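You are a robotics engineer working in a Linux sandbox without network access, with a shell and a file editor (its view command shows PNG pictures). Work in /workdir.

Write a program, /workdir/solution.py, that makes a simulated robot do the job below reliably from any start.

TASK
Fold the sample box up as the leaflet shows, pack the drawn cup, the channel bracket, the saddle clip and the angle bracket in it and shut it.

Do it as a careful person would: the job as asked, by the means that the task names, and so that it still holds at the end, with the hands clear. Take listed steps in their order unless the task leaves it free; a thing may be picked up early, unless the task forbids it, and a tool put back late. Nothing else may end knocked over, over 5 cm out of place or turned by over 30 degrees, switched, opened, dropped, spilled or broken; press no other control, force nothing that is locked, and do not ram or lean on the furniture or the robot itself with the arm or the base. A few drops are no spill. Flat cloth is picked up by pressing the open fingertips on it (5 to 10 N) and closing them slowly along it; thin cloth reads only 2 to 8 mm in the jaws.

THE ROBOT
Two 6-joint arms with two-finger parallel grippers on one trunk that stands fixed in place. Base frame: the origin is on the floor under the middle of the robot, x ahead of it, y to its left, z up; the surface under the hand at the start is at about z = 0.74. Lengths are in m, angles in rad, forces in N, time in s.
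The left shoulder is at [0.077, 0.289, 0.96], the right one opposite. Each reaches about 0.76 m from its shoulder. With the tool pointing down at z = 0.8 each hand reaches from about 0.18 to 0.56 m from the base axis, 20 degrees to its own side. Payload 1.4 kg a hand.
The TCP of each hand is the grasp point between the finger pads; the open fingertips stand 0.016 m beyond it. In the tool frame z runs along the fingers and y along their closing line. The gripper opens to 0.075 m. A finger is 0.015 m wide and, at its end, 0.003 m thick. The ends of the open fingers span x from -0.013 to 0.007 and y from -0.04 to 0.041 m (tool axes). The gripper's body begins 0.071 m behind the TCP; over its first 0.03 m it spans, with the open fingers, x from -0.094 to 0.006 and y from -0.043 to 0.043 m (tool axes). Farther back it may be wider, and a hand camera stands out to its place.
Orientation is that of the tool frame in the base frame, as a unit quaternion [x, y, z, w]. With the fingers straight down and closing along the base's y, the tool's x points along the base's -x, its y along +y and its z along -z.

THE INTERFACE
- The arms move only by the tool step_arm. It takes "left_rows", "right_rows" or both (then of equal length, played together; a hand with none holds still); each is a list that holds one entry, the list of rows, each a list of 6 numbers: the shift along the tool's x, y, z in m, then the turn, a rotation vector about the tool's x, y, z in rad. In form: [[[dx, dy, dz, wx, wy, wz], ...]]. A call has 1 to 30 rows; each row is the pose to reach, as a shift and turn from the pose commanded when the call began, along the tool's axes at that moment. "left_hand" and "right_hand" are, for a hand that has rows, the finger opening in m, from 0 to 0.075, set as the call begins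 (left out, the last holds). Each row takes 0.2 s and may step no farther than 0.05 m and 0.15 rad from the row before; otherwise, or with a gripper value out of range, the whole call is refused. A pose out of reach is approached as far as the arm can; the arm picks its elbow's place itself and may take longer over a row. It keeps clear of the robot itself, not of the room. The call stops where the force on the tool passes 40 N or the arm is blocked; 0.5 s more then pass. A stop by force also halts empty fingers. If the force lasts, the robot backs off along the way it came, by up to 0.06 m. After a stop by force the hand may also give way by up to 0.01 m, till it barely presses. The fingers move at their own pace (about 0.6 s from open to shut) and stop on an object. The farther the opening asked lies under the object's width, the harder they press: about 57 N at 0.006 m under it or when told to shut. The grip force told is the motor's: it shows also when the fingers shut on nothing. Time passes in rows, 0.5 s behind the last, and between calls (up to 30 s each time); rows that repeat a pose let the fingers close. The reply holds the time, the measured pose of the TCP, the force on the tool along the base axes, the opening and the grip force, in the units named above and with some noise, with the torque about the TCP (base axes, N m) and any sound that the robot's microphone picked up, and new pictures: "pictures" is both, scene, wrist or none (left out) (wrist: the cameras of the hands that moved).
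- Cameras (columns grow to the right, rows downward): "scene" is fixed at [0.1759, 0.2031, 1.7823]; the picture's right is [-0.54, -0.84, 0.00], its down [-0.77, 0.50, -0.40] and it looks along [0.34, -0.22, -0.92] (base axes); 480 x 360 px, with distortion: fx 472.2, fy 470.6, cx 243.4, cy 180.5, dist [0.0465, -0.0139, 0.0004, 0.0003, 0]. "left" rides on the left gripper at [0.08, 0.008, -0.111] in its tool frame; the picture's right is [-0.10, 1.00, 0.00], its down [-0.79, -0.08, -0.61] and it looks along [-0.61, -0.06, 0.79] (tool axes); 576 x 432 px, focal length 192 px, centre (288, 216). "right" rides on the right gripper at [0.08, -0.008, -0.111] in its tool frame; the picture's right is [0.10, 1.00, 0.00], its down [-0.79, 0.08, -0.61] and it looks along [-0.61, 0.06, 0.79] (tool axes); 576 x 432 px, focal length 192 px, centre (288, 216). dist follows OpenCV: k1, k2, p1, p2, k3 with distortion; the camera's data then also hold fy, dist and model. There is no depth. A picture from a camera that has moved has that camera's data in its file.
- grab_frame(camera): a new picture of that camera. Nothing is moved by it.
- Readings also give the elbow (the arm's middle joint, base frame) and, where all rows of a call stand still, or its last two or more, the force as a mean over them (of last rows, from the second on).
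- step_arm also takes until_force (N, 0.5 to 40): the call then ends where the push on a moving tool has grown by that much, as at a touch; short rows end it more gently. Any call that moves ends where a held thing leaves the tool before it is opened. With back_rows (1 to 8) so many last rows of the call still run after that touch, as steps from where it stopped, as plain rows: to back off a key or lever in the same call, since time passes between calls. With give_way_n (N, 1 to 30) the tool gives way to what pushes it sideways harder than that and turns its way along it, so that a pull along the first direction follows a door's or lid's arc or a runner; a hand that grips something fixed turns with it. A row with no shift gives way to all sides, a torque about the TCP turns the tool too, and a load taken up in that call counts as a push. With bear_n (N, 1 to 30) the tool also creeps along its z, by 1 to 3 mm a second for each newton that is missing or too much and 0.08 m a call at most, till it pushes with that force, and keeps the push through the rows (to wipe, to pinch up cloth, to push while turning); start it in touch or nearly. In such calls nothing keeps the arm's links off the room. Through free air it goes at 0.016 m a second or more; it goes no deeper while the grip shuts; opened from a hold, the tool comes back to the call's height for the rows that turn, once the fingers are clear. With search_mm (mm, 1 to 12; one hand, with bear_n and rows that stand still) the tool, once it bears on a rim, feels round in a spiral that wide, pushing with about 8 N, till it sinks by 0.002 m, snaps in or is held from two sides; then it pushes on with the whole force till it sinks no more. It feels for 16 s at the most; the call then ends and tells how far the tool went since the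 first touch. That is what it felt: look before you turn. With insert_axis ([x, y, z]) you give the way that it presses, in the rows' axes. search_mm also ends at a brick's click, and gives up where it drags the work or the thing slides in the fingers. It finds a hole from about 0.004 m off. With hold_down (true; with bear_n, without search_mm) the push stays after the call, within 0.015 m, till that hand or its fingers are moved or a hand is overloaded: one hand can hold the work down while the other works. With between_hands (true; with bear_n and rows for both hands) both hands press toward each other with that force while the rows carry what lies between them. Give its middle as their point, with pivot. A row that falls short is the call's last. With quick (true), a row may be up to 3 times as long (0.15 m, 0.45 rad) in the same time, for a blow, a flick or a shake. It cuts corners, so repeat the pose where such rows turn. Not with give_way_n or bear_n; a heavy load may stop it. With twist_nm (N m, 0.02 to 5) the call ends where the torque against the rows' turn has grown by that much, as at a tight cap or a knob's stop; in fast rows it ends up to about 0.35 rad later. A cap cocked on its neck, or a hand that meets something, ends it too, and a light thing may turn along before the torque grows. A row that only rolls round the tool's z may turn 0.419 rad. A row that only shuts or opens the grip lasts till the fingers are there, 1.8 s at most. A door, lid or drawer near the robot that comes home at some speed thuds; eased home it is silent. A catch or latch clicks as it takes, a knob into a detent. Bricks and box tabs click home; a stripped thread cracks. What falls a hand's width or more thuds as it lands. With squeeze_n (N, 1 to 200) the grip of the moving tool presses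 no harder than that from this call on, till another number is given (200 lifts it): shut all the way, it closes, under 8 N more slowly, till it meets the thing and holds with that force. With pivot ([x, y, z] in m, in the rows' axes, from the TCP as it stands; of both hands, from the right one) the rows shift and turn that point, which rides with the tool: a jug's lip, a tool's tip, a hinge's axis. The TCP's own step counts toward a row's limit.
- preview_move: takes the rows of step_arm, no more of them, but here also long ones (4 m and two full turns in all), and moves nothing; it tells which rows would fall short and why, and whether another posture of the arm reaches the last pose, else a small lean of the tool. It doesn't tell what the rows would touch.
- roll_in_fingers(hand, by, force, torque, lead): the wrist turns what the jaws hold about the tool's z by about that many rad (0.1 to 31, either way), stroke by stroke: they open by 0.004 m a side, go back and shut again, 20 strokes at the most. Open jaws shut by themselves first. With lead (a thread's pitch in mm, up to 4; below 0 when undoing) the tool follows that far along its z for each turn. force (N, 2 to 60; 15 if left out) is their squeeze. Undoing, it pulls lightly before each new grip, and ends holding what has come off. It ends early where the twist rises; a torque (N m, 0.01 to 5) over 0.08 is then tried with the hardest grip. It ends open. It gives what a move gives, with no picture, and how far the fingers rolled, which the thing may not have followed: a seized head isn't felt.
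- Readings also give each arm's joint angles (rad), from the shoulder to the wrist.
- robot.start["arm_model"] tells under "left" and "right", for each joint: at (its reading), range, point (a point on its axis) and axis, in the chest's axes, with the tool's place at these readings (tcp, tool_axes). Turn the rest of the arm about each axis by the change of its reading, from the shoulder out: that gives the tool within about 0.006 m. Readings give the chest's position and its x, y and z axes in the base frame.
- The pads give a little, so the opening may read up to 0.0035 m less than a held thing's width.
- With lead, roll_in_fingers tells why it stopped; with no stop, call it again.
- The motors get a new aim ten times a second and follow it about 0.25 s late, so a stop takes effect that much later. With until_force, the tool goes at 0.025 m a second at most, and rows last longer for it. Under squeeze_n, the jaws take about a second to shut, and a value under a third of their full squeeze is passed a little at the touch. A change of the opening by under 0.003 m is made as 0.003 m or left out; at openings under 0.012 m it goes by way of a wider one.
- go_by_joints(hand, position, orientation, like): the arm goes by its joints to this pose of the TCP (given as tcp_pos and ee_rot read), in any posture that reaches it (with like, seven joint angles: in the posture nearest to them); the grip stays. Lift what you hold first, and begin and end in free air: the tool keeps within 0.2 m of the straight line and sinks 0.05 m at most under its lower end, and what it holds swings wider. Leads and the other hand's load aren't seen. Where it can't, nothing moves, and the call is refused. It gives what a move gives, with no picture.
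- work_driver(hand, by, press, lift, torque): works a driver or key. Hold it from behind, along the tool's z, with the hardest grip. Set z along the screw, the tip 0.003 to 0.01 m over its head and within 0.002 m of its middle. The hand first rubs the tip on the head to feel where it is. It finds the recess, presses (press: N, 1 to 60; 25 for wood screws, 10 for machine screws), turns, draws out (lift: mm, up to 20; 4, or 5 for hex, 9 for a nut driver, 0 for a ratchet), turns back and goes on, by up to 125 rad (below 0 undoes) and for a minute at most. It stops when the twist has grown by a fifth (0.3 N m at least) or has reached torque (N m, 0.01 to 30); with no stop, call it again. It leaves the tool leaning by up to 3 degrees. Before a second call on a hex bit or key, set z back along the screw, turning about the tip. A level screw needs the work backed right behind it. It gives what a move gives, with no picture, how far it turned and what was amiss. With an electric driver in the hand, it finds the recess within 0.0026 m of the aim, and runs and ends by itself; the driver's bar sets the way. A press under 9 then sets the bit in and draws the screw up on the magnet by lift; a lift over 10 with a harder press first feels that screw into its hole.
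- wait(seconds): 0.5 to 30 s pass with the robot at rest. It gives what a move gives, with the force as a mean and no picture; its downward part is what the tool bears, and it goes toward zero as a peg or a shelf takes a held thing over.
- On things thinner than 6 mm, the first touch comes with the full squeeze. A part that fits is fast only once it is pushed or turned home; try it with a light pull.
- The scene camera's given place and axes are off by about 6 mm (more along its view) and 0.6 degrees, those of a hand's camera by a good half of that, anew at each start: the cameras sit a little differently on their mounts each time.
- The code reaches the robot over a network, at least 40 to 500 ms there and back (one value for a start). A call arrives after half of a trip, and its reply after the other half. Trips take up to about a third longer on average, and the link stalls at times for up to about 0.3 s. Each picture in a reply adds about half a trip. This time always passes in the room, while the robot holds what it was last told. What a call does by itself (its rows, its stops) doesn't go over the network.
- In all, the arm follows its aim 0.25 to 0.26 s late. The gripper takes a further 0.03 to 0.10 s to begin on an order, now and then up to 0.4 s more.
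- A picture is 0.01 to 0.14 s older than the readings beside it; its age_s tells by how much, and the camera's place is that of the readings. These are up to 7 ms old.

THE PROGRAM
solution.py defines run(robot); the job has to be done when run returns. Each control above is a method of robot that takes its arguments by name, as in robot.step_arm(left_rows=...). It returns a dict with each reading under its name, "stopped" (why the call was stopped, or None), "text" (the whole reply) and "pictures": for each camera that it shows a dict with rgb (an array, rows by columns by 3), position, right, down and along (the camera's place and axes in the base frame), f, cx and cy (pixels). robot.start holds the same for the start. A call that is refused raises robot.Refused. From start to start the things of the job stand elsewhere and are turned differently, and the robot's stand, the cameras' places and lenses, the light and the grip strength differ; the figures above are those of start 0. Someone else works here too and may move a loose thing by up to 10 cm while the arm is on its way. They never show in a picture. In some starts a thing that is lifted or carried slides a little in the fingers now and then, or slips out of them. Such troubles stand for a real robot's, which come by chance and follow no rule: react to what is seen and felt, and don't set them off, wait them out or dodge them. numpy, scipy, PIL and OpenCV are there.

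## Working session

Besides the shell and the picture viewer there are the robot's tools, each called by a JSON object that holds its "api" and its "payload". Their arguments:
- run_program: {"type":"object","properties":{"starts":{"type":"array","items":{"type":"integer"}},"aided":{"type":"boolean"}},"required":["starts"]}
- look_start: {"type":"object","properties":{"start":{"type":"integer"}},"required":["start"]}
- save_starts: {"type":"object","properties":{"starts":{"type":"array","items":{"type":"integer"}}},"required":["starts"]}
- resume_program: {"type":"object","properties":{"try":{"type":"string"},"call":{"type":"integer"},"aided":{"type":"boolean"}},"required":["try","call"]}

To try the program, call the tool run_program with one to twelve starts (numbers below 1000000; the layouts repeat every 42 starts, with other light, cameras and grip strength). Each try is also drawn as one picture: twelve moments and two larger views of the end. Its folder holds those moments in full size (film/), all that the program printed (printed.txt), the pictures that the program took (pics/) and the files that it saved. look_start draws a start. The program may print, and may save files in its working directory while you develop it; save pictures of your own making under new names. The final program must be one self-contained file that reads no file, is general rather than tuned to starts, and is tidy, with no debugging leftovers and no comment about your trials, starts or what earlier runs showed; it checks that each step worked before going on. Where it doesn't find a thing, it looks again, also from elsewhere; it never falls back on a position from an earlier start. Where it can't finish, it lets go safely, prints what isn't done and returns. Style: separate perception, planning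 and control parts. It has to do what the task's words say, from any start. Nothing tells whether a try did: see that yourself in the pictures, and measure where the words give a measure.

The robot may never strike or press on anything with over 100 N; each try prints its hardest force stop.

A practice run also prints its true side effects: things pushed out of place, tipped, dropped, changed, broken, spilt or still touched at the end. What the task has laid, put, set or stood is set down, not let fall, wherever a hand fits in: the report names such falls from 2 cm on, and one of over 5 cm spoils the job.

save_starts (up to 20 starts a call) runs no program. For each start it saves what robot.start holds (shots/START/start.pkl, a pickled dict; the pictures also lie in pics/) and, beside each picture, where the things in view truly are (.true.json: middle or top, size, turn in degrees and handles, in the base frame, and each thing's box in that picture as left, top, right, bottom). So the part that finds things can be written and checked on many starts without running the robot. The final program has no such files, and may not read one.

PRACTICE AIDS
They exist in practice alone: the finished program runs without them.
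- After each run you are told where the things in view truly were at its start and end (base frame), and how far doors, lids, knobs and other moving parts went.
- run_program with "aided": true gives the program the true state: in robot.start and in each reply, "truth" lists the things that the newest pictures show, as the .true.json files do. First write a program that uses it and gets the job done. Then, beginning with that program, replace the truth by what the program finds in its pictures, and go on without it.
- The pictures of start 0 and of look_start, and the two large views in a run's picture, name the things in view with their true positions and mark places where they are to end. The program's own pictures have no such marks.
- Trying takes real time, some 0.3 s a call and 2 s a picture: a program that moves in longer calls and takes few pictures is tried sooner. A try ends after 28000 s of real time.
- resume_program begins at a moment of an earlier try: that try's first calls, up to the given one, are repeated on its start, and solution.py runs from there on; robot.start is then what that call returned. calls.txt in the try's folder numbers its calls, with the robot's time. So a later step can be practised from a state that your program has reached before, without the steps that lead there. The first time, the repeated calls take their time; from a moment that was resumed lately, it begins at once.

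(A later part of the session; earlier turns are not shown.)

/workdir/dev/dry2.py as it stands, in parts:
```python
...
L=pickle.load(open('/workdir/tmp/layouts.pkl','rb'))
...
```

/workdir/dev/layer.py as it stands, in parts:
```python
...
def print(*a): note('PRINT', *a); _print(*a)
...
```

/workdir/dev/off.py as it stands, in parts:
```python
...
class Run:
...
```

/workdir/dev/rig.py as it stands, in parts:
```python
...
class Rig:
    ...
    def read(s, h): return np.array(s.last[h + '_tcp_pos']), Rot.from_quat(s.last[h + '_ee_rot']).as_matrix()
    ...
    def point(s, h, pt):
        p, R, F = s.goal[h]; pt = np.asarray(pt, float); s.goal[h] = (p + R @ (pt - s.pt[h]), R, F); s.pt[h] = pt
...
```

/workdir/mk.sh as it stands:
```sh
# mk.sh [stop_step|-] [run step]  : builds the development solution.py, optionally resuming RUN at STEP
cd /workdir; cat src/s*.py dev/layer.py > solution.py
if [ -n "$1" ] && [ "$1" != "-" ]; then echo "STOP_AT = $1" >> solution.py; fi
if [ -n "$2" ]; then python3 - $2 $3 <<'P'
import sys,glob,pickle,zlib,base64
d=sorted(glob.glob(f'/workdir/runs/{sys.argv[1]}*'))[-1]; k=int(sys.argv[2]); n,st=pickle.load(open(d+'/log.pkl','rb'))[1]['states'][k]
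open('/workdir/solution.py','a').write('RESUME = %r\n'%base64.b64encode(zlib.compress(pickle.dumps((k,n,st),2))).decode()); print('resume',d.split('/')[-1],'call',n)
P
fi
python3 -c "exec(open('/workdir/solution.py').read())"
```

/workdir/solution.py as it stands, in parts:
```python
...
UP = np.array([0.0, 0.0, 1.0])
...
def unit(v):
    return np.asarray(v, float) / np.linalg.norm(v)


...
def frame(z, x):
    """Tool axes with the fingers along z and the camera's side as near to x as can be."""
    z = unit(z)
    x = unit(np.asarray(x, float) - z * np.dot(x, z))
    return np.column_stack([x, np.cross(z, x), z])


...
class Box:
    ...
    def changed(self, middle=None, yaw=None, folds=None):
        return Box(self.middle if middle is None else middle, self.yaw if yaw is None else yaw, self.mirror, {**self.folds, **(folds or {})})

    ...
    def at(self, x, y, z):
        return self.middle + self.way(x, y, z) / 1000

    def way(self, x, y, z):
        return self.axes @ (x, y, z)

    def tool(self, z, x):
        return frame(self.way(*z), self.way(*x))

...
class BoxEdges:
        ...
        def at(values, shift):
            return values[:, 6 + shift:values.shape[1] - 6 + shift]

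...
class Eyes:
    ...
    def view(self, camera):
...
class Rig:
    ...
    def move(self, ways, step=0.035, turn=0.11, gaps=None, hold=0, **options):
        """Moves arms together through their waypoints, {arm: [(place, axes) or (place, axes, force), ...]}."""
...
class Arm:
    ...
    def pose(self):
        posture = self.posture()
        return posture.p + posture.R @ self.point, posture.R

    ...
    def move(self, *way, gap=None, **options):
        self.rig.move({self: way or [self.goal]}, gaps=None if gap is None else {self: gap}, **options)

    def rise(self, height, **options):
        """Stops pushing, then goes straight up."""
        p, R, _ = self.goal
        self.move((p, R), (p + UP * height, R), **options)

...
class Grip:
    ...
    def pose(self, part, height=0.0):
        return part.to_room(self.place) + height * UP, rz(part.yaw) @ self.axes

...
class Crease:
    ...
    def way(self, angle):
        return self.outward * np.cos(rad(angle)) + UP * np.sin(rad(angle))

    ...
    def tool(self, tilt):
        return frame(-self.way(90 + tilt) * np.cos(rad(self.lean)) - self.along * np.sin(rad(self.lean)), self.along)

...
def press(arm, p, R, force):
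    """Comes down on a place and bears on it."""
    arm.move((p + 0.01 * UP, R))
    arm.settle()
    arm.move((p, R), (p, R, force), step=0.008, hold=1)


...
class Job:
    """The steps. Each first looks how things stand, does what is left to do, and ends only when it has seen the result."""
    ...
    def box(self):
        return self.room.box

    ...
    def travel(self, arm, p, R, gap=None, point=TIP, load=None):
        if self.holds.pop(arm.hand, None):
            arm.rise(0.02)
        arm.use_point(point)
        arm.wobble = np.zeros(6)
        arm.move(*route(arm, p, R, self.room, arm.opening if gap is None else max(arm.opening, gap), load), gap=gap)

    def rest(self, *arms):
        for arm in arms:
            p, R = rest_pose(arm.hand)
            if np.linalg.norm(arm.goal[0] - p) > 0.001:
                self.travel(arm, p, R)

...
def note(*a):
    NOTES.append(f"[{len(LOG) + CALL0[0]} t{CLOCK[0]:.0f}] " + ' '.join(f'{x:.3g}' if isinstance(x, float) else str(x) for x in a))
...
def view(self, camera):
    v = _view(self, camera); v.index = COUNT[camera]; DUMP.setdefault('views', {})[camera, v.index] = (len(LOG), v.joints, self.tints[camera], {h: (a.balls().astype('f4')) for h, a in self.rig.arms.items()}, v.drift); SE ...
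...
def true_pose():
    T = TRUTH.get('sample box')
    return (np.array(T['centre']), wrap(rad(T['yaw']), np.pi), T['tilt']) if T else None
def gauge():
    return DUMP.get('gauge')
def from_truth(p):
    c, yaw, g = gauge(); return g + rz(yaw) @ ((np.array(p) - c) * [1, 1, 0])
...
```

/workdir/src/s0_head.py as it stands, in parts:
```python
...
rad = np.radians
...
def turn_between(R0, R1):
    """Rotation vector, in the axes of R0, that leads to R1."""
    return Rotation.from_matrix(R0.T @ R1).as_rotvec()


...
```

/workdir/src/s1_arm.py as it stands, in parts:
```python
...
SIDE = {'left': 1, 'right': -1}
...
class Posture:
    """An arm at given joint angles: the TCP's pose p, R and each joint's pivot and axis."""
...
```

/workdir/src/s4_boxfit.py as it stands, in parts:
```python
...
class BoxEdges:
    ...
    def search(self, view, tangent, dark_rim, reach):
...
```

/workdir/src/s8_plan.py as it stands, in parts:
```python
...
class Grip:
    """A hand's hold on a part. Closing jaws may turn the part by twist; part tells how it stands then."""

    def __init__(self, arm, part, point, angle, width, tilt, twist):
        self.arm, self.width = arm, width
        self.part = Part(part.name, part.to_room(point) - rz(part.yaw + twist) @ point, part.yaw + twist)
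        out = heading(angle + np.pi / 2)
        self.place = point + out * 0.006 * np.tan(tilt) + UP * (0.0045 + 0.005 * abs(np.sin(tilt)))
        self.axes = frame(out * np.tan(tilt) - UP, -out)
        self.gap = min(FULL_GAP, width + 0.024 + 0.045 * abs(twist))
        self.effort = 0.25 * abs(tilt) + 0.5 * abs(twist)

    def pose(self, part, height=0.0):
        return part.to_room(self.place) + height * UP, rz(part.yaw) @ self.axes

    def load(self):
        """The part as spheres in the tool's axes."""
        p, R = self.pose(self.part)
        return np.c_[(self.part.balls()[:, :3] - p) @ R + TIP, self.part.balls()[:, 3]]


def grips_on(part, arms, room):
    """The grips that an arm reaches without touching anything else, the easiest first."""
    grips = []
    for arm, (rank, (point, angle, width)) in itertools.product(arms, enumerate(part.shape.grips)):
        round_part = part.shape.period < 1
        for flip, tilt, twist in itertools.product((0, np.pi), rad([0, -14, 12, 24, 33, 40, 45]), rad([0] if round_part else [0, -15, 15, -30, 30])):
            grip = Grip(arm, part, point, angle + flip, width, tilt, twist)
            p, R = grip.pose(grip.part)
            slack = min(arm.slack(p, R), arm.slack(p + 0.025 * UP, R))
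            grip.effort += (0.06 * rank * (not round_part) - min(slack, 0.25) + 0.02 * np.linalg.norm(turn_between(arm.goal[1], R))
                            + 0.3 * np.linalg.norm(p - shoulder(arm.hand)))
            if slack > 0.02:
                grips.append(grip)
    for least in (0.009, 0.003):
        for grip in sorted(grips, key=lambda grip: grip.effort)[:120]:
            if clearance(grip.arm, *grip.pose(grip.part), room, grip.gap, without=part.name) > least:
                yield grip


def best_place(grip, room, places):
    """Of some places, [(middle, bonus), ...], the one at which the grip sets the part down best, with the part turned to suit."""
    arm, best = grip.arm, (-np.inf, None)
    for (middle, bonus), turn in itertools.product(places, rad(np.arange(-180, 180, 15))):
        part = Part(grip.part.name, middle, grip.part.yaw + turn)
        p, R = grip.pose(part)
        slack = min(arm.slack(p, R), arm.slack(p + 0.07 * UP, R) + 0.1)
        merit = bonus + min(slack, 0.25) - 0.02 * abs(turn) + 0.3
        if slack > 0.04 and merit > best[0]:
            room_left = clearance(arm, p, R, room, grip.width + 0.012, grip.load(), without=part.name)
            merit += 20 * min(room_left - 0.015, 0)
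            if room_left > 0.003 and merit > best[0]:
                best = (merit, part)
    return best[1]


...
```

```bash
cd /workdir; python3 - <<'E'
p='src/s8_plan.py'; s=open(p).read()
s=s.replace('''    """A hand's hold on a part. Closing jaws may turn the part by twist; part tells how it stands then."""

    def __init__(self, arm, part, point, angle, width, tilt, twist):''','''    """A hand's hold on a part, which may fall short of the best point. Closing jaws turn the part by twist; part tells how it stands then."""

    def __init__(self, arm, part, point, angle, width, tilt, short, twist):''')
s=s.replace("out * 0.006 * np.tan(tilt)","out * (0.006 * np.tan(tilt) - short)")
s=s.replace("self.effort = 0.25 * abs(tilt) + 0.5 * abs(twist)","self.effort = 0.25 * abs(tilt) + 0.5 * abs(twist) + 20 * short")
s=s.replace('''        for flip, tilt, twist in itertools.product((0, np.pi), rad([0, -14, 12, 24, 33, 40, 45]), rad([0] if round_part else [0, -15, 15, -30, 30])):
            grip = Grip(arm, part, point, angle + flip, width, tilt, twist)
''','''        reaches = [(tilt, 0) for tilt in rad([0, -14, 12, 24, 33, 40, 45, 49])] + [(rad(49), 0.005 if round_part else 0.015)]
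        for flip, (tilt, short), twist in itertools.product((0, np.pi), reaches, rad([0] if round_part else [0, -15, 15, -30, 30])):
            grip = Grip(arm, part, point, angle + flip, width, tilt, short, twist)
''')
s=s.replace("for least in (0.009, 0.003):","for least in (0.009, 0.002):").replace("if room_left > 0.003 and","if room_left > 0.002 and")
open(p,'w').write(s)
E
python3 -c "
import pickle;L=pickle.load(open('tmp/layouts.pkl','rb'));print(L[16]['parts'],L[26]['parts'])"; (python3 dev/dry2.py 2 $(seq 0 20) > tmp/d1.txt 2>&1 &  python3 dev/dry2.py 2 $(seq 21 41) > tmp/d2.txt 2>&1; wait); cat tmp/d1.txt tmp/d2.txt | sed 's/edge.*cpu//; s/room:://g' | cut -c1-200 | tr '\n' '|'
```

```text
{'drawn cup': ([0.5, -0.422, 0.749], -174.0), 'channel bracket': ([0.759, -0.227, 0.749], 162.0), 'saddle clip': ([0.362, 0.239, 0.749], 50.0), 'angle bracket': ([0.706, 0.214, 0.749], 105.0)} {'drawn cup': ([0.75, -0.249, 0.749], 161.0), 'channel bracket': ([0.559, -0.299, 0.749], -158.0), 'saddle clip': ([0.648, 0.365, 0.749], 42.0), 'angle bracket': ([0.416, 0.321, 0.749], 168.0)}
0  6 char0/0 sadl0/0 angl45/0|1  5 char0/0 sadl24/0|2  7 drar0/0 angl24/0 char24/0|3  5 char0/0 sadl12/0|4  11 char0/0 angl0/0 drar0/0 sadl0/0|5  7 char0/0 drar0/0 sadl24/0|6  8 sadl0/0 drar0/0 angl0/0 char40/0|7  7 drar0/0 char0/0 angl0/0|8  11 angl0/0 sadl0/0 drar0/0 char40/0|9  6 drar0/0 char33/0|10  5 drar0/0 sadl33/0|11  6 sadl14/0 char0/0|12  8 sadl0/0 drar0/0 char0/0|13  8 sadl0/0 drar0/0 char24/0|14  8 char0/0 drar0/0 sadl0/0 angl33/0|15  4 drar14/0|     take trunk 0.008|16  9 sadl0/0 angl45/0 char49/30|17  11 char0/0 angl0/0 drar0/0 sadl0/0|18  9 char0/0 angl24/0 drar45/0|19  5 sadl0/0 drar0/0|20  10 angl0/0 drar0/0 char24/0|21  7 char0/0 drar0/0|22  4 angl0/0 sadl0/0|23  6 angl0/0 char33/0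 sadl45/0|24  4 angl0/0 char33/0|25  6 char0/0 sadl24/0 drar24/0|26  10 angl0/0 char12/0 sadl45/0 drar49/0|27  6 char14/0 drar0/0 sadl0/0|28  7 char0/0 angl0/0 drar24/0|29  6 drar0/0 sadl0/0 char0/0|30  7 char0/0 drar0/0 angl0/0|31  9 sadl0/0 char0/0 drar0/0|32  10 sadl0/0 angl0/0 char0/0 drar0/0|33  7 char0/0 angl12/0 sadl24/0|34  7 sadl0/0 drar0/0 char0/0|35  9 char0/0 angl0/0 drar33/0|36  10 char0/0 drar33/0 sadl33/0 angl33/0|37  8 angl0/0 chal0/0 drar0/0|38  8 char0/0 angl0/0 sadl33/0|39  9 sadl0/0 char24/0 angl33/0|40  6 char0/0 drar0/0|41  9 angl24/0 drar24/0 char45/-15|
```

```bash
cd /workdir; sh mk.sh
```

```text
(no output)
```

{"api": "run_program", "payload": {"starts": [40], "aided": true}}

```text
start 40: the program ran to its end; ended at 486 s after 350 calls; force stops 0; side effects: none; picture: runs/049_start40/film.png
truly, at the start (base frame, m): sample box middle [0.407, -0.031, 0.741], turned -6.0 degrees; drawn cup middle [0.383, -0.358, 0.749], turned 87.0 degrees; sample box inside top [0.407, -0.029, 0.743], turned -6.0 degrees; channel bracket middle [0.32, -0.323, 0.749], turned 113.0 degrees; saddle clip middle [0.374, 0.359, 0.749], turned -81.0 degrees; angle bracket middle [0.492, 0.403, 0.749], turned 139.0 degrees; sample box left front ear middle [0.284, -0.126, 0.741], turned to -0.0 degrees (shut 90.0, open 0.0); sample box front wall middle [0.395, -0.137, 0.741], turned to -0.0 degrees (shut 90.0, open 0.0); sample box left side middle [0.295, -0.019, 0.741], turned to 0.0 degrees (shut 90.0, open 0.0); sample box wall top middle [0.392, -0.166, 0.741], turned to -0.0 degrees (shut 90.0, open 0.0); sample box inner wall middle [0.389, -0.194, 0.741], turned to -0.0 degrees (shut 90.0, open 0.0); sample box left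 back ear middle [0.307, 0.087, 0.741], turned to 0.0 degrees (shut 90.0, open 0.0); sample box left lid wing middle [0.328, 0.191, 0.741], turned to 0.0 degrees (shut 90.0, open 0.0); sample box right front ear middle [0.507, -0.149, 0.741], turned to -0.0 degrees (shut 90.0, open 0.0); sample box back wall middle [0.418, 0.076, 0.741], turned to -0.0 degrees (shut 90.0, open 0.0); sample box right side middle [0.518, -0.042, 0.741], turned to 0.0 degrees (shut 90.0, open 0.0)
truly, at the end (base frame, m): sample box middle [0.377, -0.053, 0.741], turned -6.0 degrees; drawn cup middle [0.449, -0.422, 0.749], turned 88.0 degrees; sample box inside top [0.377, -0.051, 0.743], turned -6.0 degrees; channel bracket middle [0.349, -0.459, 0.749], turned 111.0 degrees; saddle clip middle [0.374, 0.359, 0.749], turned -81.0 degrees; angle bracket middle [0.492, 0.403, 0.749], turned 139.0 degrees; sample box lid flap middle [0.409, 0.252, 0.741], turned to 0.0 degrees (shut 90.0, open 0.0); sample box inner wall middle [0.36, -0.217, 0.742], turned to 0.0 degrees (shut 90.0, open 0.0); sample box wall top middle [0.363, -0.188, 0.742], turned to 0.0 degrees (shut 90.0, open 0.0); sample box left lid wing middle [0.298, 0.169, 0.742], turned to 0.0 degrees (shut 90.0, open 0.0); sample box front wall middle [0.366, -0.16, 0.742], turned to 0.0 degrees (shut 90.0, open 0.0); sample box left front ear middle [0.254, -0.148, 0.742], turned to 0.0 degrees (shut 90.0, open 0.0); sample box lid middle [0.399, 0.155, 0.742], turned to -0.0 degrees (shut 90.0, open 0.0); sample box right front ear middle [0.477, -0.171, 0.742], turned to 0.0 degrees (shut 90.0, open 0.0); sample box right lid wing middle [0.5, 0.148, 0.742], turned to 0.0 degrees (shut 90.0, open 0.0); sample box left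 back ear middle [0.277, 0.065, 0.742], turned to 0.0 degrees (shut 90.0, open 0.0)
truly, parts that move: sample box left front ear turns from 90 (shut) to 0 (open) degrees: -0 at the start, -0 to -0 on the way, 0 at the end; sample box front wall turns from 90 (shut) to 0 (open) degrees: -0 at the start, -0 to -0 on the way, 0 at the end; sample box left side turns from 90 (shut) to 0 (open) degrees: 0 at the start, 0 to 0.2 on the way, 0.2 at the end; sample box wall top turns from 90 (shut) to 0 (open) degrees: -0 at the start, -0 to -0 on the way, 0 at the end; sample box inner wall turns from 90 (shut) to 0 (open) degrees: -0 at the start, -0 to -0 on the way, 0 at the end; sample box left back ear turns from 90 (shut) to 0 (open) degrees: 0 at the start, 0 to 0 on the way, 0 at the end; sample box left lid wing turns from 90 (shut) to 0 (open) degrees: 0 at the start, 0 to 0 on the way, 0 at the end; sample box right front ear turns from 90 (shut) to 0 (open) degrees: -0 at the start, -0 to -0 on the way, 0 at the end
Trying to fold up the sides: the box does not come to its place
Trying to fold up the sides: the box does not come to its place
Trying to fold up the sides: the box does not come to its place
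Trying to fold up the sides: the box does not come to its place
Not done: fold up the sides, turn in the front ears, roll and lock the front wall, turn in the back ears, fold the wings and the flap, raise the back wall, pack the parts, shut the lid.
```

```bash
cd /workdir; head -50 runs/049_start40/notes.txt | cut -c1-170; tail -1 runs/049_start40/notes.txt; python3 - <<'E'
exec(open('dev/off.py').read())
r=Run('049')
n=[i for i,(nm,k,x) in enumerate(r.log)]
import re
first=int(re.search(r'\[(\d+) t\d+\] drag',open(r.dir+'/notes.txt').read()).group(1))
def show(r,a,b):
    for i in range(a,b):
        nm,k,x=r.log[i]
        for h in SIDE:
            if h+'_rows' in k:
                g,pt,e=x['arms'][h]; P=Posture(h,np.delete(x[h+'_joint angles'],2)+e); p=P.p+P.R@pt
                print(i+1,h[0],len(k[h+'_rows'][0]),'goal',(g[0]-[0,0,.74])*1000,'F',g[2],'err',(p-g[0])*1000,np.degrees(turn_between(g[1],P.R)))
show(r,first,first+12)
E
```

```text
[0 t0] === 0 find the blank and the parts
[46 t87] survey mirror 1 at 414,-27,-5 edge 0.252 leaflet 0.644 sad 0.79 377,363 (1mm -1d) ang 0.74 495,409 (1mm -3d) dra 0.70 395,-355 (2mm -0d) cha 0.63 332,-321 (3mm -
[46 t87] === 1 make room
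[48 t99] parts r11 cha 0.82 334,-321 (4mm -1d)
[48 t99] take r cha w30 tilt0
[58 t111]    took True 29.2
[59 t113] set_down r cha w30 tilt0
[68 t122] parts r12 cha 0.87 362,-460 (5mm 1d)
[70 t125] parts r13 cha 0.73 363,-455 (3mm -1d) dra 0.72 396,-356 (4mm -3d)
[70 t125] take r dra w40 tilt0
[76 t134]    took True 38.9
[77 t136] set_down r dra w40 tilt0
[86 t144] parts r14 cha 0.52 363,-458 (4mm -2d) dra 0.75 463,-420 (4mm 0d)
[86 t144] === 2 fold up the sides
[88 t150] look r15 q0.95:115 at 415,-26,-5 err 0,0,0 w2
[89 t152] drag
[99 t163] look r16 q0.94:131 at 395,-44,-6 err 0,-0,-0 w3
[101 t166] look r17 q0.95:118 at 395,-44,-6 err 1,-0,-0 w3
[102 t168] drag
[110 t176] look r18 q0.95:130 at 392,-47,-6 err 0,1,-0 w2
[112 t180] look r19 q0.95:117 at 393,-47,-7 err 1,1,-0 w2
[113 t182] drag
[123 t192] look r20 q0.93:126 at 388,-50,-7 err -0,0,-0 w2
[125 t195] look r21 q0.95:117 at 389,-50,-7 err 0,0,-0 w2
[126 t197] drag
[134 t205] look r22 q0.95:115 at 388,-49,-6 err 0,1,0 w1
[136 t209] look r23 q0.95:117 at 389,-50,-6 err 1,-0,0 w2
[137 t211] drag
[145 t220] look r24 q0.94:121 at 388,-49,-6 err 0,0,0 w2
[145 t220] PRINT Trying to fold up the sides: the box does not come to its place
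[145 t220] let_go
[155 t236] look r25 q0.95:118 at 388,-50,-6 err 1,-0,0 w1
[156 t238] drag
[163 t246] look r26 q0.94:120 at 388,-50,-6 err -0,0,0 w2
[165 t250] look r27 q0.95:118 at 388,-50,-6 err 1,0,0 w3
[166 t252] drag
[174 t260] look r28 q0.94:111 at 387,-50,-6 err -0,0,0 w1
[176 t264] look r29 q0.95:112 at 389,-50,-6 err 1,0,0 w2
[177 t266] drag
[182 t272] look r30 q0.95:117 at 388,-50,-6 err 0,-0,0 w2
[184 t275] look r31 q0.95:116 at 388,-50,-6 err 1,-0,0 w2
[185 t277] drag
[193 t285] look r32 q0.95:114 at 387,-50,-6 err 1,-1,0 w2
[195 t288] look r33 q0.95:113 at 387,-50,-6 err 1,-0,0 w2
[196 t290] drag
[205 t300] look r34 q0.95:117 at 386,-50,-6 err -0,0,1 w2
[205 t300] PRINT Trying to fold up the sides: the box does not come to its place
[205 t300] let_go
[215 t316] look r35 q0.95:118 at 387,-50,-6 err 1,0,1 w2
[216 t318] drag
[350 t486] cpu 63
90 r 1 goal [414.71 -26.14  13.  ] F [0. 0. 0.] err [-0.24  3.13 -0.44] [-0.27 -0.54 -0.08]
91 r 1 goal [414.71 -26.14  13.  ] F [0. 0. 0.] err [-1.47  2.35 -0.97] [-0.22  0.14 -0.36]
92 r 1 goal [414.71 -26.14  13.  ] F [0. 0. 0.] err [ 2.69 -1.49  0.39] [ 0.13 -0.24  0.45]
93 r 1 goal [414.71 -26.14  13.  ] F [0. 0. 0.] err [ 1.04  0.81 -0.64] [-0.5  -0.01  0.03]
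94 r 6 goal [414.71 -26.14   3.  ] F [ 0.  0. -8.] err [ 1.05 -0.37 -0.66] [-0.2  -0.1  -0.08]
95 r 4 goal [385. -50.   3.] F [-2.34 -1.88 -8.  ] err [6.72 3.87 0.5 ] [-0.6  -1.45 -0.14]
96 r 2 goal [385. -50.   3.] F [-2.89 -2.17 -8.  ] err [4.24 1.35 0.77] [-0.25 -1.13 -0.66]
97 r 2 goal [385. -50.   3.] F [-3.25 -2.23 -8.  ] err [ 0.33 -0.63  0.2 ] [ 0.22 -0.43 -0.49]
98 r 8 goal [385. -50.  78.] F [0. 0. 0.] err [-1.37 -1.17 -0.28] [ 0.3   0.2  -0.43]
100 r 4 goal [394.92 -44.11  78.  ] F [0. 0. 0.] err [ 0.92 -0.41  0.76] [-0.18 -0.07  0.25]
```

```bash
cd /workdir; python3 - <<'E'
import pickle,numpy as np
np.set_printoptions(precision=1,suppress=True,linewidth=190)
log,st=pickle.load(open('runs/028_start40/log.pkl','rb'))
for i,(n,k,r) in enumerate(log[:6]):
    T={t['name']:t for t in r.get('truth') or []}
    print(i,n,[len(k[h][0]) for h in k if h.endswith('rows')],np.array(r['left_tcp_pos'])*1000,np.array(r['right_tcp_pos'])*1000,T.get('sample box',{}).get('centre'),T.get('sample box',{}).get('yaw'))
E
head -2 runs/024_start40/printed.txt; grep -h dragged runs/02[0-6]*/printed.txt | head; ls -la --time-style=full-iso runs/048_start*/notes.txt runs/048_start*/solution.py runs/047_start40/notes.txt runs/049_start40/{notes.txt,film.png,solution.py}| awk '{print $7,$9}'; ls -la --time-style=full-iso runs/049_start40/pics/*.png | awk '{print $7}' | cut -c1-8 | sed -n '1p;10p;30p;60p'
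```

```text
0 start [] [256.4  90.9 998.6] [ 314.9 -112.2  952.2] [0.407, -0.031, 0.741] -6.0
1 step_arm [8, 8] [427.4 172.3 800.8] [402.8 -87.2 802.2] [0.407, -0.031, 0.741] -6.0
2 step_arm [7, 7] [422.6 175.5 757.8] [400.9 -88.9 760.2] [0.407, -0.031, 0.741] -6.0
3 step_arm [11, 11] [369.4 152.8 837.7] [ 380.6 -109.9  842.8] [0.388, -0.046, 0.742] -3.0
4 step_arm [5] [375.    9.8 834.1] [ 380.7 -109.9  842.9] [0.388, -0.046, 0.742] -3.0
5 step_arm [2] [374.7   9.3 765.2] [ 380.8 -109.9  843. ] [0.388, -0.046, 0.742] -3.0
dragged l t7 tip 373,146,822 err 1,2,-1 gap 0.0 44  (0.388, -0.046, 0.742, -4.0, 0)
open r t34 tip 68,-63,6 err -2,-8,-4 gap 73.8 0 {'Rside': 5} (0.388, -0.046, 0.741, -4.0, 0)
dragged l t7 tip 373,146,822 err 1,1,-1 gap 0.0 44  (0.389, -0.045, 0.742, -3.0, 0)
dragged l t7 tip 373,146,822 err 1,1,-1 gap 0.0 44  (0.389, -0.045, 0.742, -3.0, 0)
dragged l t7 tip 373,146,822 err 1,2,-1 gap 0.0 44  (0.388, -0.046, 0.742, -4.0, 0)
dragged l t7 tip 373,147,822 err 1,2,-1 gap 0.0 44  (0.387, -0.046, 0.742, -3.0, 0)
dragged l t7 tip 374,146,822 err 2,2,-1 gap 0.0 44  (0.389, -0.045, 0.742, -3.0, 0)
23:15:53.390377387 runs/047_start40/notes.txt
23:19:32.314038146 runs/048_start0/notes.txt
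23:16:44.176659899 runs/048_start0/solution.py
23:19:34.229190533 runs/048_start13/notes.txt
23:16:43.447378912 runs/048_start13/solution.py
23:19:08.789741875 runs/048_start26/notes.txt
23:16:46.600396899 runs/048_start26/solution.py
00:00:00.000000000 runs/049_start40/film.png
00:01:10.298590249 runs/049_start40/notes.txt
23:50:44.030068941 runs/049_start40/solution.py
00:00:00
00:00:00
00:00:00
00:00:00
```

```bash
cd /workdir; cat > dev/x1.py <<'E'
def tb():
    JOB[0].eyes.view('scene'); p,yaw,_=true_pose(); return np.r_[from_truth(p)[:2]*1000,np.degrees(yaw+gauge()[1])]
def sync(J):
    t=tb(); J.room.box=J.box.changed(t[:2]/1000,rad(t[2])); return t
def exp(J):
    a=J.front_arm; L=J.lid_arm; J.rest(L)
    for N,d,gap,step in ((4,(0,-0.04),0.075,0.015),(12,(0,0.04),0.075,0.015),(6,(-0.04,0),0.0,0.015),(6,(0.04,0),0.075,0.004)):
        t0=sync(J); p=J.box.at(0,0,3); R=J.box.tool((0,0,-1),(-1,0,0)); J.travel(a,p+0.03*UP,R,gap)
        press(a,p,R,-N*UP); h0=a.pose()[0]; d=np.r_[d,0]; F=-N*UP+unit(d)*0.5*N
        a.move((p,R,F),(p+d,R,F),step=step,hold=2); h1=a.pose()[0]; a.move((h1*[1,1,0]+p*UP,R,-N*UP)); a.rise(0.05)
        note('single',N,gap,'hand',(h1-h0)*1000,'box',tb()-t0)
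    for N,turn,ys in ((4,12,(-160,240)),(8,-12,(-160,240)),(4,12,(-160,305)),(2.5,-12,(-110,200))):
        t0=sync(J); b=J.box; goal=b.changed(b.middle,b.yaw+rad(turn)); way={}
        for arm,y in zip((a,L),ys):
            R=frame((0,0,-1),(-1,0,0)); J.travel(arm,b.at(0,y,30),R,0.0)
        for arm,y in zip((a,L),ys):
            p,q=b.at(0,y,3),goal.at(0,y,3); press(arm,p,R,-N*UP); F=-N*UP+unit(q-p)*0.55*N; way[arm]=[(p,R,F),(q,R,F)]
        h0=[arm.pose()[0] for arm in way]; J.rig.move(way,step=0.01,hold=2); h1=[arm.pose()[0] for arm in way]
        J.rig.move({arm:[(h*[1,1,0]+p*UP,R,-N*UP),(h*[1,1,0]+p*UP,R),(h+0.04*UP,R)] for arm,h in zip(way,h1)})
        u,v=h0[1]-h0[0],h1[1]-h1[0]
        note('double',N,ys,'hands turn',np.degrees(np.arctan2(v[1],v[0])-np.arctan2(u[1],u[0])),(np.array(h1)-h0)[:,0]*1000,'box',tb()-t0)
    raise Enough
Job.fold_sides=exp
E
sh mk.sh - 049 2; cat dev/x1.py >> solution.py
```

```text
resume 049_start40 call 86
```

{"api": "resume_program", "payload": {"try": "049_start40", "call": 86, "aided": true}}

```text
start 40: the program ran to its end; ended at 261 s after 97 calls; force stops 0; side effects: none; picture: runs/050_start40/film.png
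truly, at the start (base frame, m): sample box middle [0.407, -0.031, 0.741], turned -6.0 degrees; drawn cup middle [0.383, -0.358, 0.749], turned 87.0 degrees; sample box inside top [0.407, -0.029, 0.743], turned -6.0 degrees; channel bracket middle [0.32, -0.323, 0.749], turned 113.0 degrees; saddle clip middle [0.374, 0.359, 0.749], turned -81.0 degrees; angle bracket middle [0.492, 0.403, 0.749], turned 139.0 degrees; sample box left front ear middle [0.284, -0.126, 0.741], turned to -0.0 degrees (shut 90.0, open 0.0); sample box front wall middle [0.395, -0.137, 0.741], turned to -0.0 degrees (shut 90.0, open 0.0); sample box left side middle [0.295, -0.019, 0.741], turned to 0.0 degrees (shut 90.0, open 0.0); sample box wall top middle [0.392, -0.166, 0.741], turned to -0.0 degrees (shut 90.0, open 0.0); sample box inner wall middle [0.389, -0.194, 0.741], turned to -0.0 degrees (shut 90.0, open 0.0); sample box left back ear middle [0.307, 0.087, 0.741], turned to 0.0 degrees (shut 90.0, open 0.0); sample box left lid wing middle [0.328, 0.191, 0.741], turned to 0.0 degrees (shut 90.0, open 0.0); sample box right front ear middle [0.507, -0.149, 0.741], turned to -0.0 degrees (shut 90.0, open 0.0); sample box back wall middle [0.418, 0.076, 0.741], turned to -0.0 degrees (shut 90.0, open 0.0); sample box right side middle [0.518, -0.042, 0.741], turned to 0.0 degrees (shut 90.0, open 0.0)
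truly, at the end (base frame, m): sample box middle [0.411, -0.017, 0.742], turned -4.0 degrees; drawn cup middle [0.449, -0.422, 0.749], turned 88.0 degrees; sample box inside top [0.411, -0.015, 0.743], turned -4.0 degrees; channel bracket middle [0.349, -0.459, 0.749], turned 111.0 degrees; saddle clip middle [0.374, 0.359, 0.749], turned -81.0 degrees; angle bracket middle [0.492, 0.403, 0.749], turned 139.0 degrees; sample box front wall middle [0.403, -0.124, 0.742], turned to -0.0 degrees (shut 90.0, open 0.0); sample box lid middle [0.426, 0.192, 0.741], turned to 0.0 degrees (shut 90.0, open 0.0); sample box wall top middle [0.4, -0.152, 0.742], turned to 0.2 degrees (shut 90.0, open 0.0); sample box inner wall middle [0.398, -0.181, 0.742], turned to 0.1 degrees (shut 90.0, open 0.0); sample box right lid wing middle [0.528, 0.188, 0.742], turned to 0.2 degrees (shut 90.0, open 0.0); sample box back wall middle [0.419, 0.09, 0.742], turned to -0.0 degrees (shut 90.0, open 0.0); sample box left front ear middle [0.291, -0.115, 0.742], turned to 0.3 degrees (shut 90.0, open 0.0); sample box lid flap middle [0.434, 0.289, 0.742], turned to 0.1 degrees (shut 90.0, open 0.0); sample box right back ear middle [0.53, 0.081, 0.742], turned to 0.2 degrees (shut 90.0, open 0.0); sample box right front ear middle [0.514, -0.132, 0.742], turned to 0.2 degrees (shut 90.0, open 0.0)
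truly, parts that move: sample box left front ear turns from 90 (shut) to 0 (open) degrees: -0 at the start, -0 to 0.3 on the way, 0.3 at the end; sample box front wall turns from 90 (shut) to 0 (open) degrees: -0 at the start, -0 to 0.2 on the way, -0 at the end; sample box left side turns from 90 (shut) to 0 (open) degrees: 0 at the start, 0 to 0.3 on the way, 0.3 at the end; sample box wall top turns from 90 (shut) to 0 (open) degrees: -0 at the start, -0.2 to 0.2 on the way, 0.2 at the end; sample box inner wall turns from 90 (shut) to 0 (open) degrees: -0 at the start, -0 to 0.2 on the way, 0.1 at the end; sample box left back ear turns from 90 (shut) to 0 (open) degrees: 0 at the start, 0 to 0.3 on the way, 0.3 at the end; sample box left lid wing turns from 90 (shut) to 0 (open) degrees: 0 at the start, 0 to 0.2 on the way, 0.2 at the end; sample box right front ear turns from 90 (shut) to 0 (open) degrees: -0 at the start, -0 to 0.2 on the way, 0.2 at the end
```

```bash
cd /workdir; cat runs/050*/notes.txt | cut -c1-170
```

```text
[86 t145] === 2 fold up the sides
[97 t158] single 4 0.075 hand [  1.459 -41.714   0.031] box [ -1.829 -18.018   0.   ]
[106 t168] single 12 0.075 hand [ 1.594 42.901  0.182] box [ 2.714 30.027  0.   ]
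[117 t182] single 6 0 hand [-39.926   0.083   1.254] box [-23.008   0.781  -1.   ]
[125 t191] single 6 0.075 hand [41.036  0.057  0.073] box [24.999  0.238  0.   ]
[138 t212] double 4 (-160, 240) hands turn 12.6 [ 36.983 -50.938] box [2.99  1.029 7.   ]
[154 t230] double 8 (-160, 240) hands turn -12.6 [-37.076  49.965] box [-4.    -0.038 -8.   ]
[167 t244] double 4 (-160, 305) hands turn 12.3 [ 37.158 -61.98 ] box [4.    0.038 8.   ]
[183 t261] double 2.5 (-110, 200) hands turn -12 [-23.281  41.048] box [-2.    -0.019 -4.   ]
[183 t261] cpu 2
```

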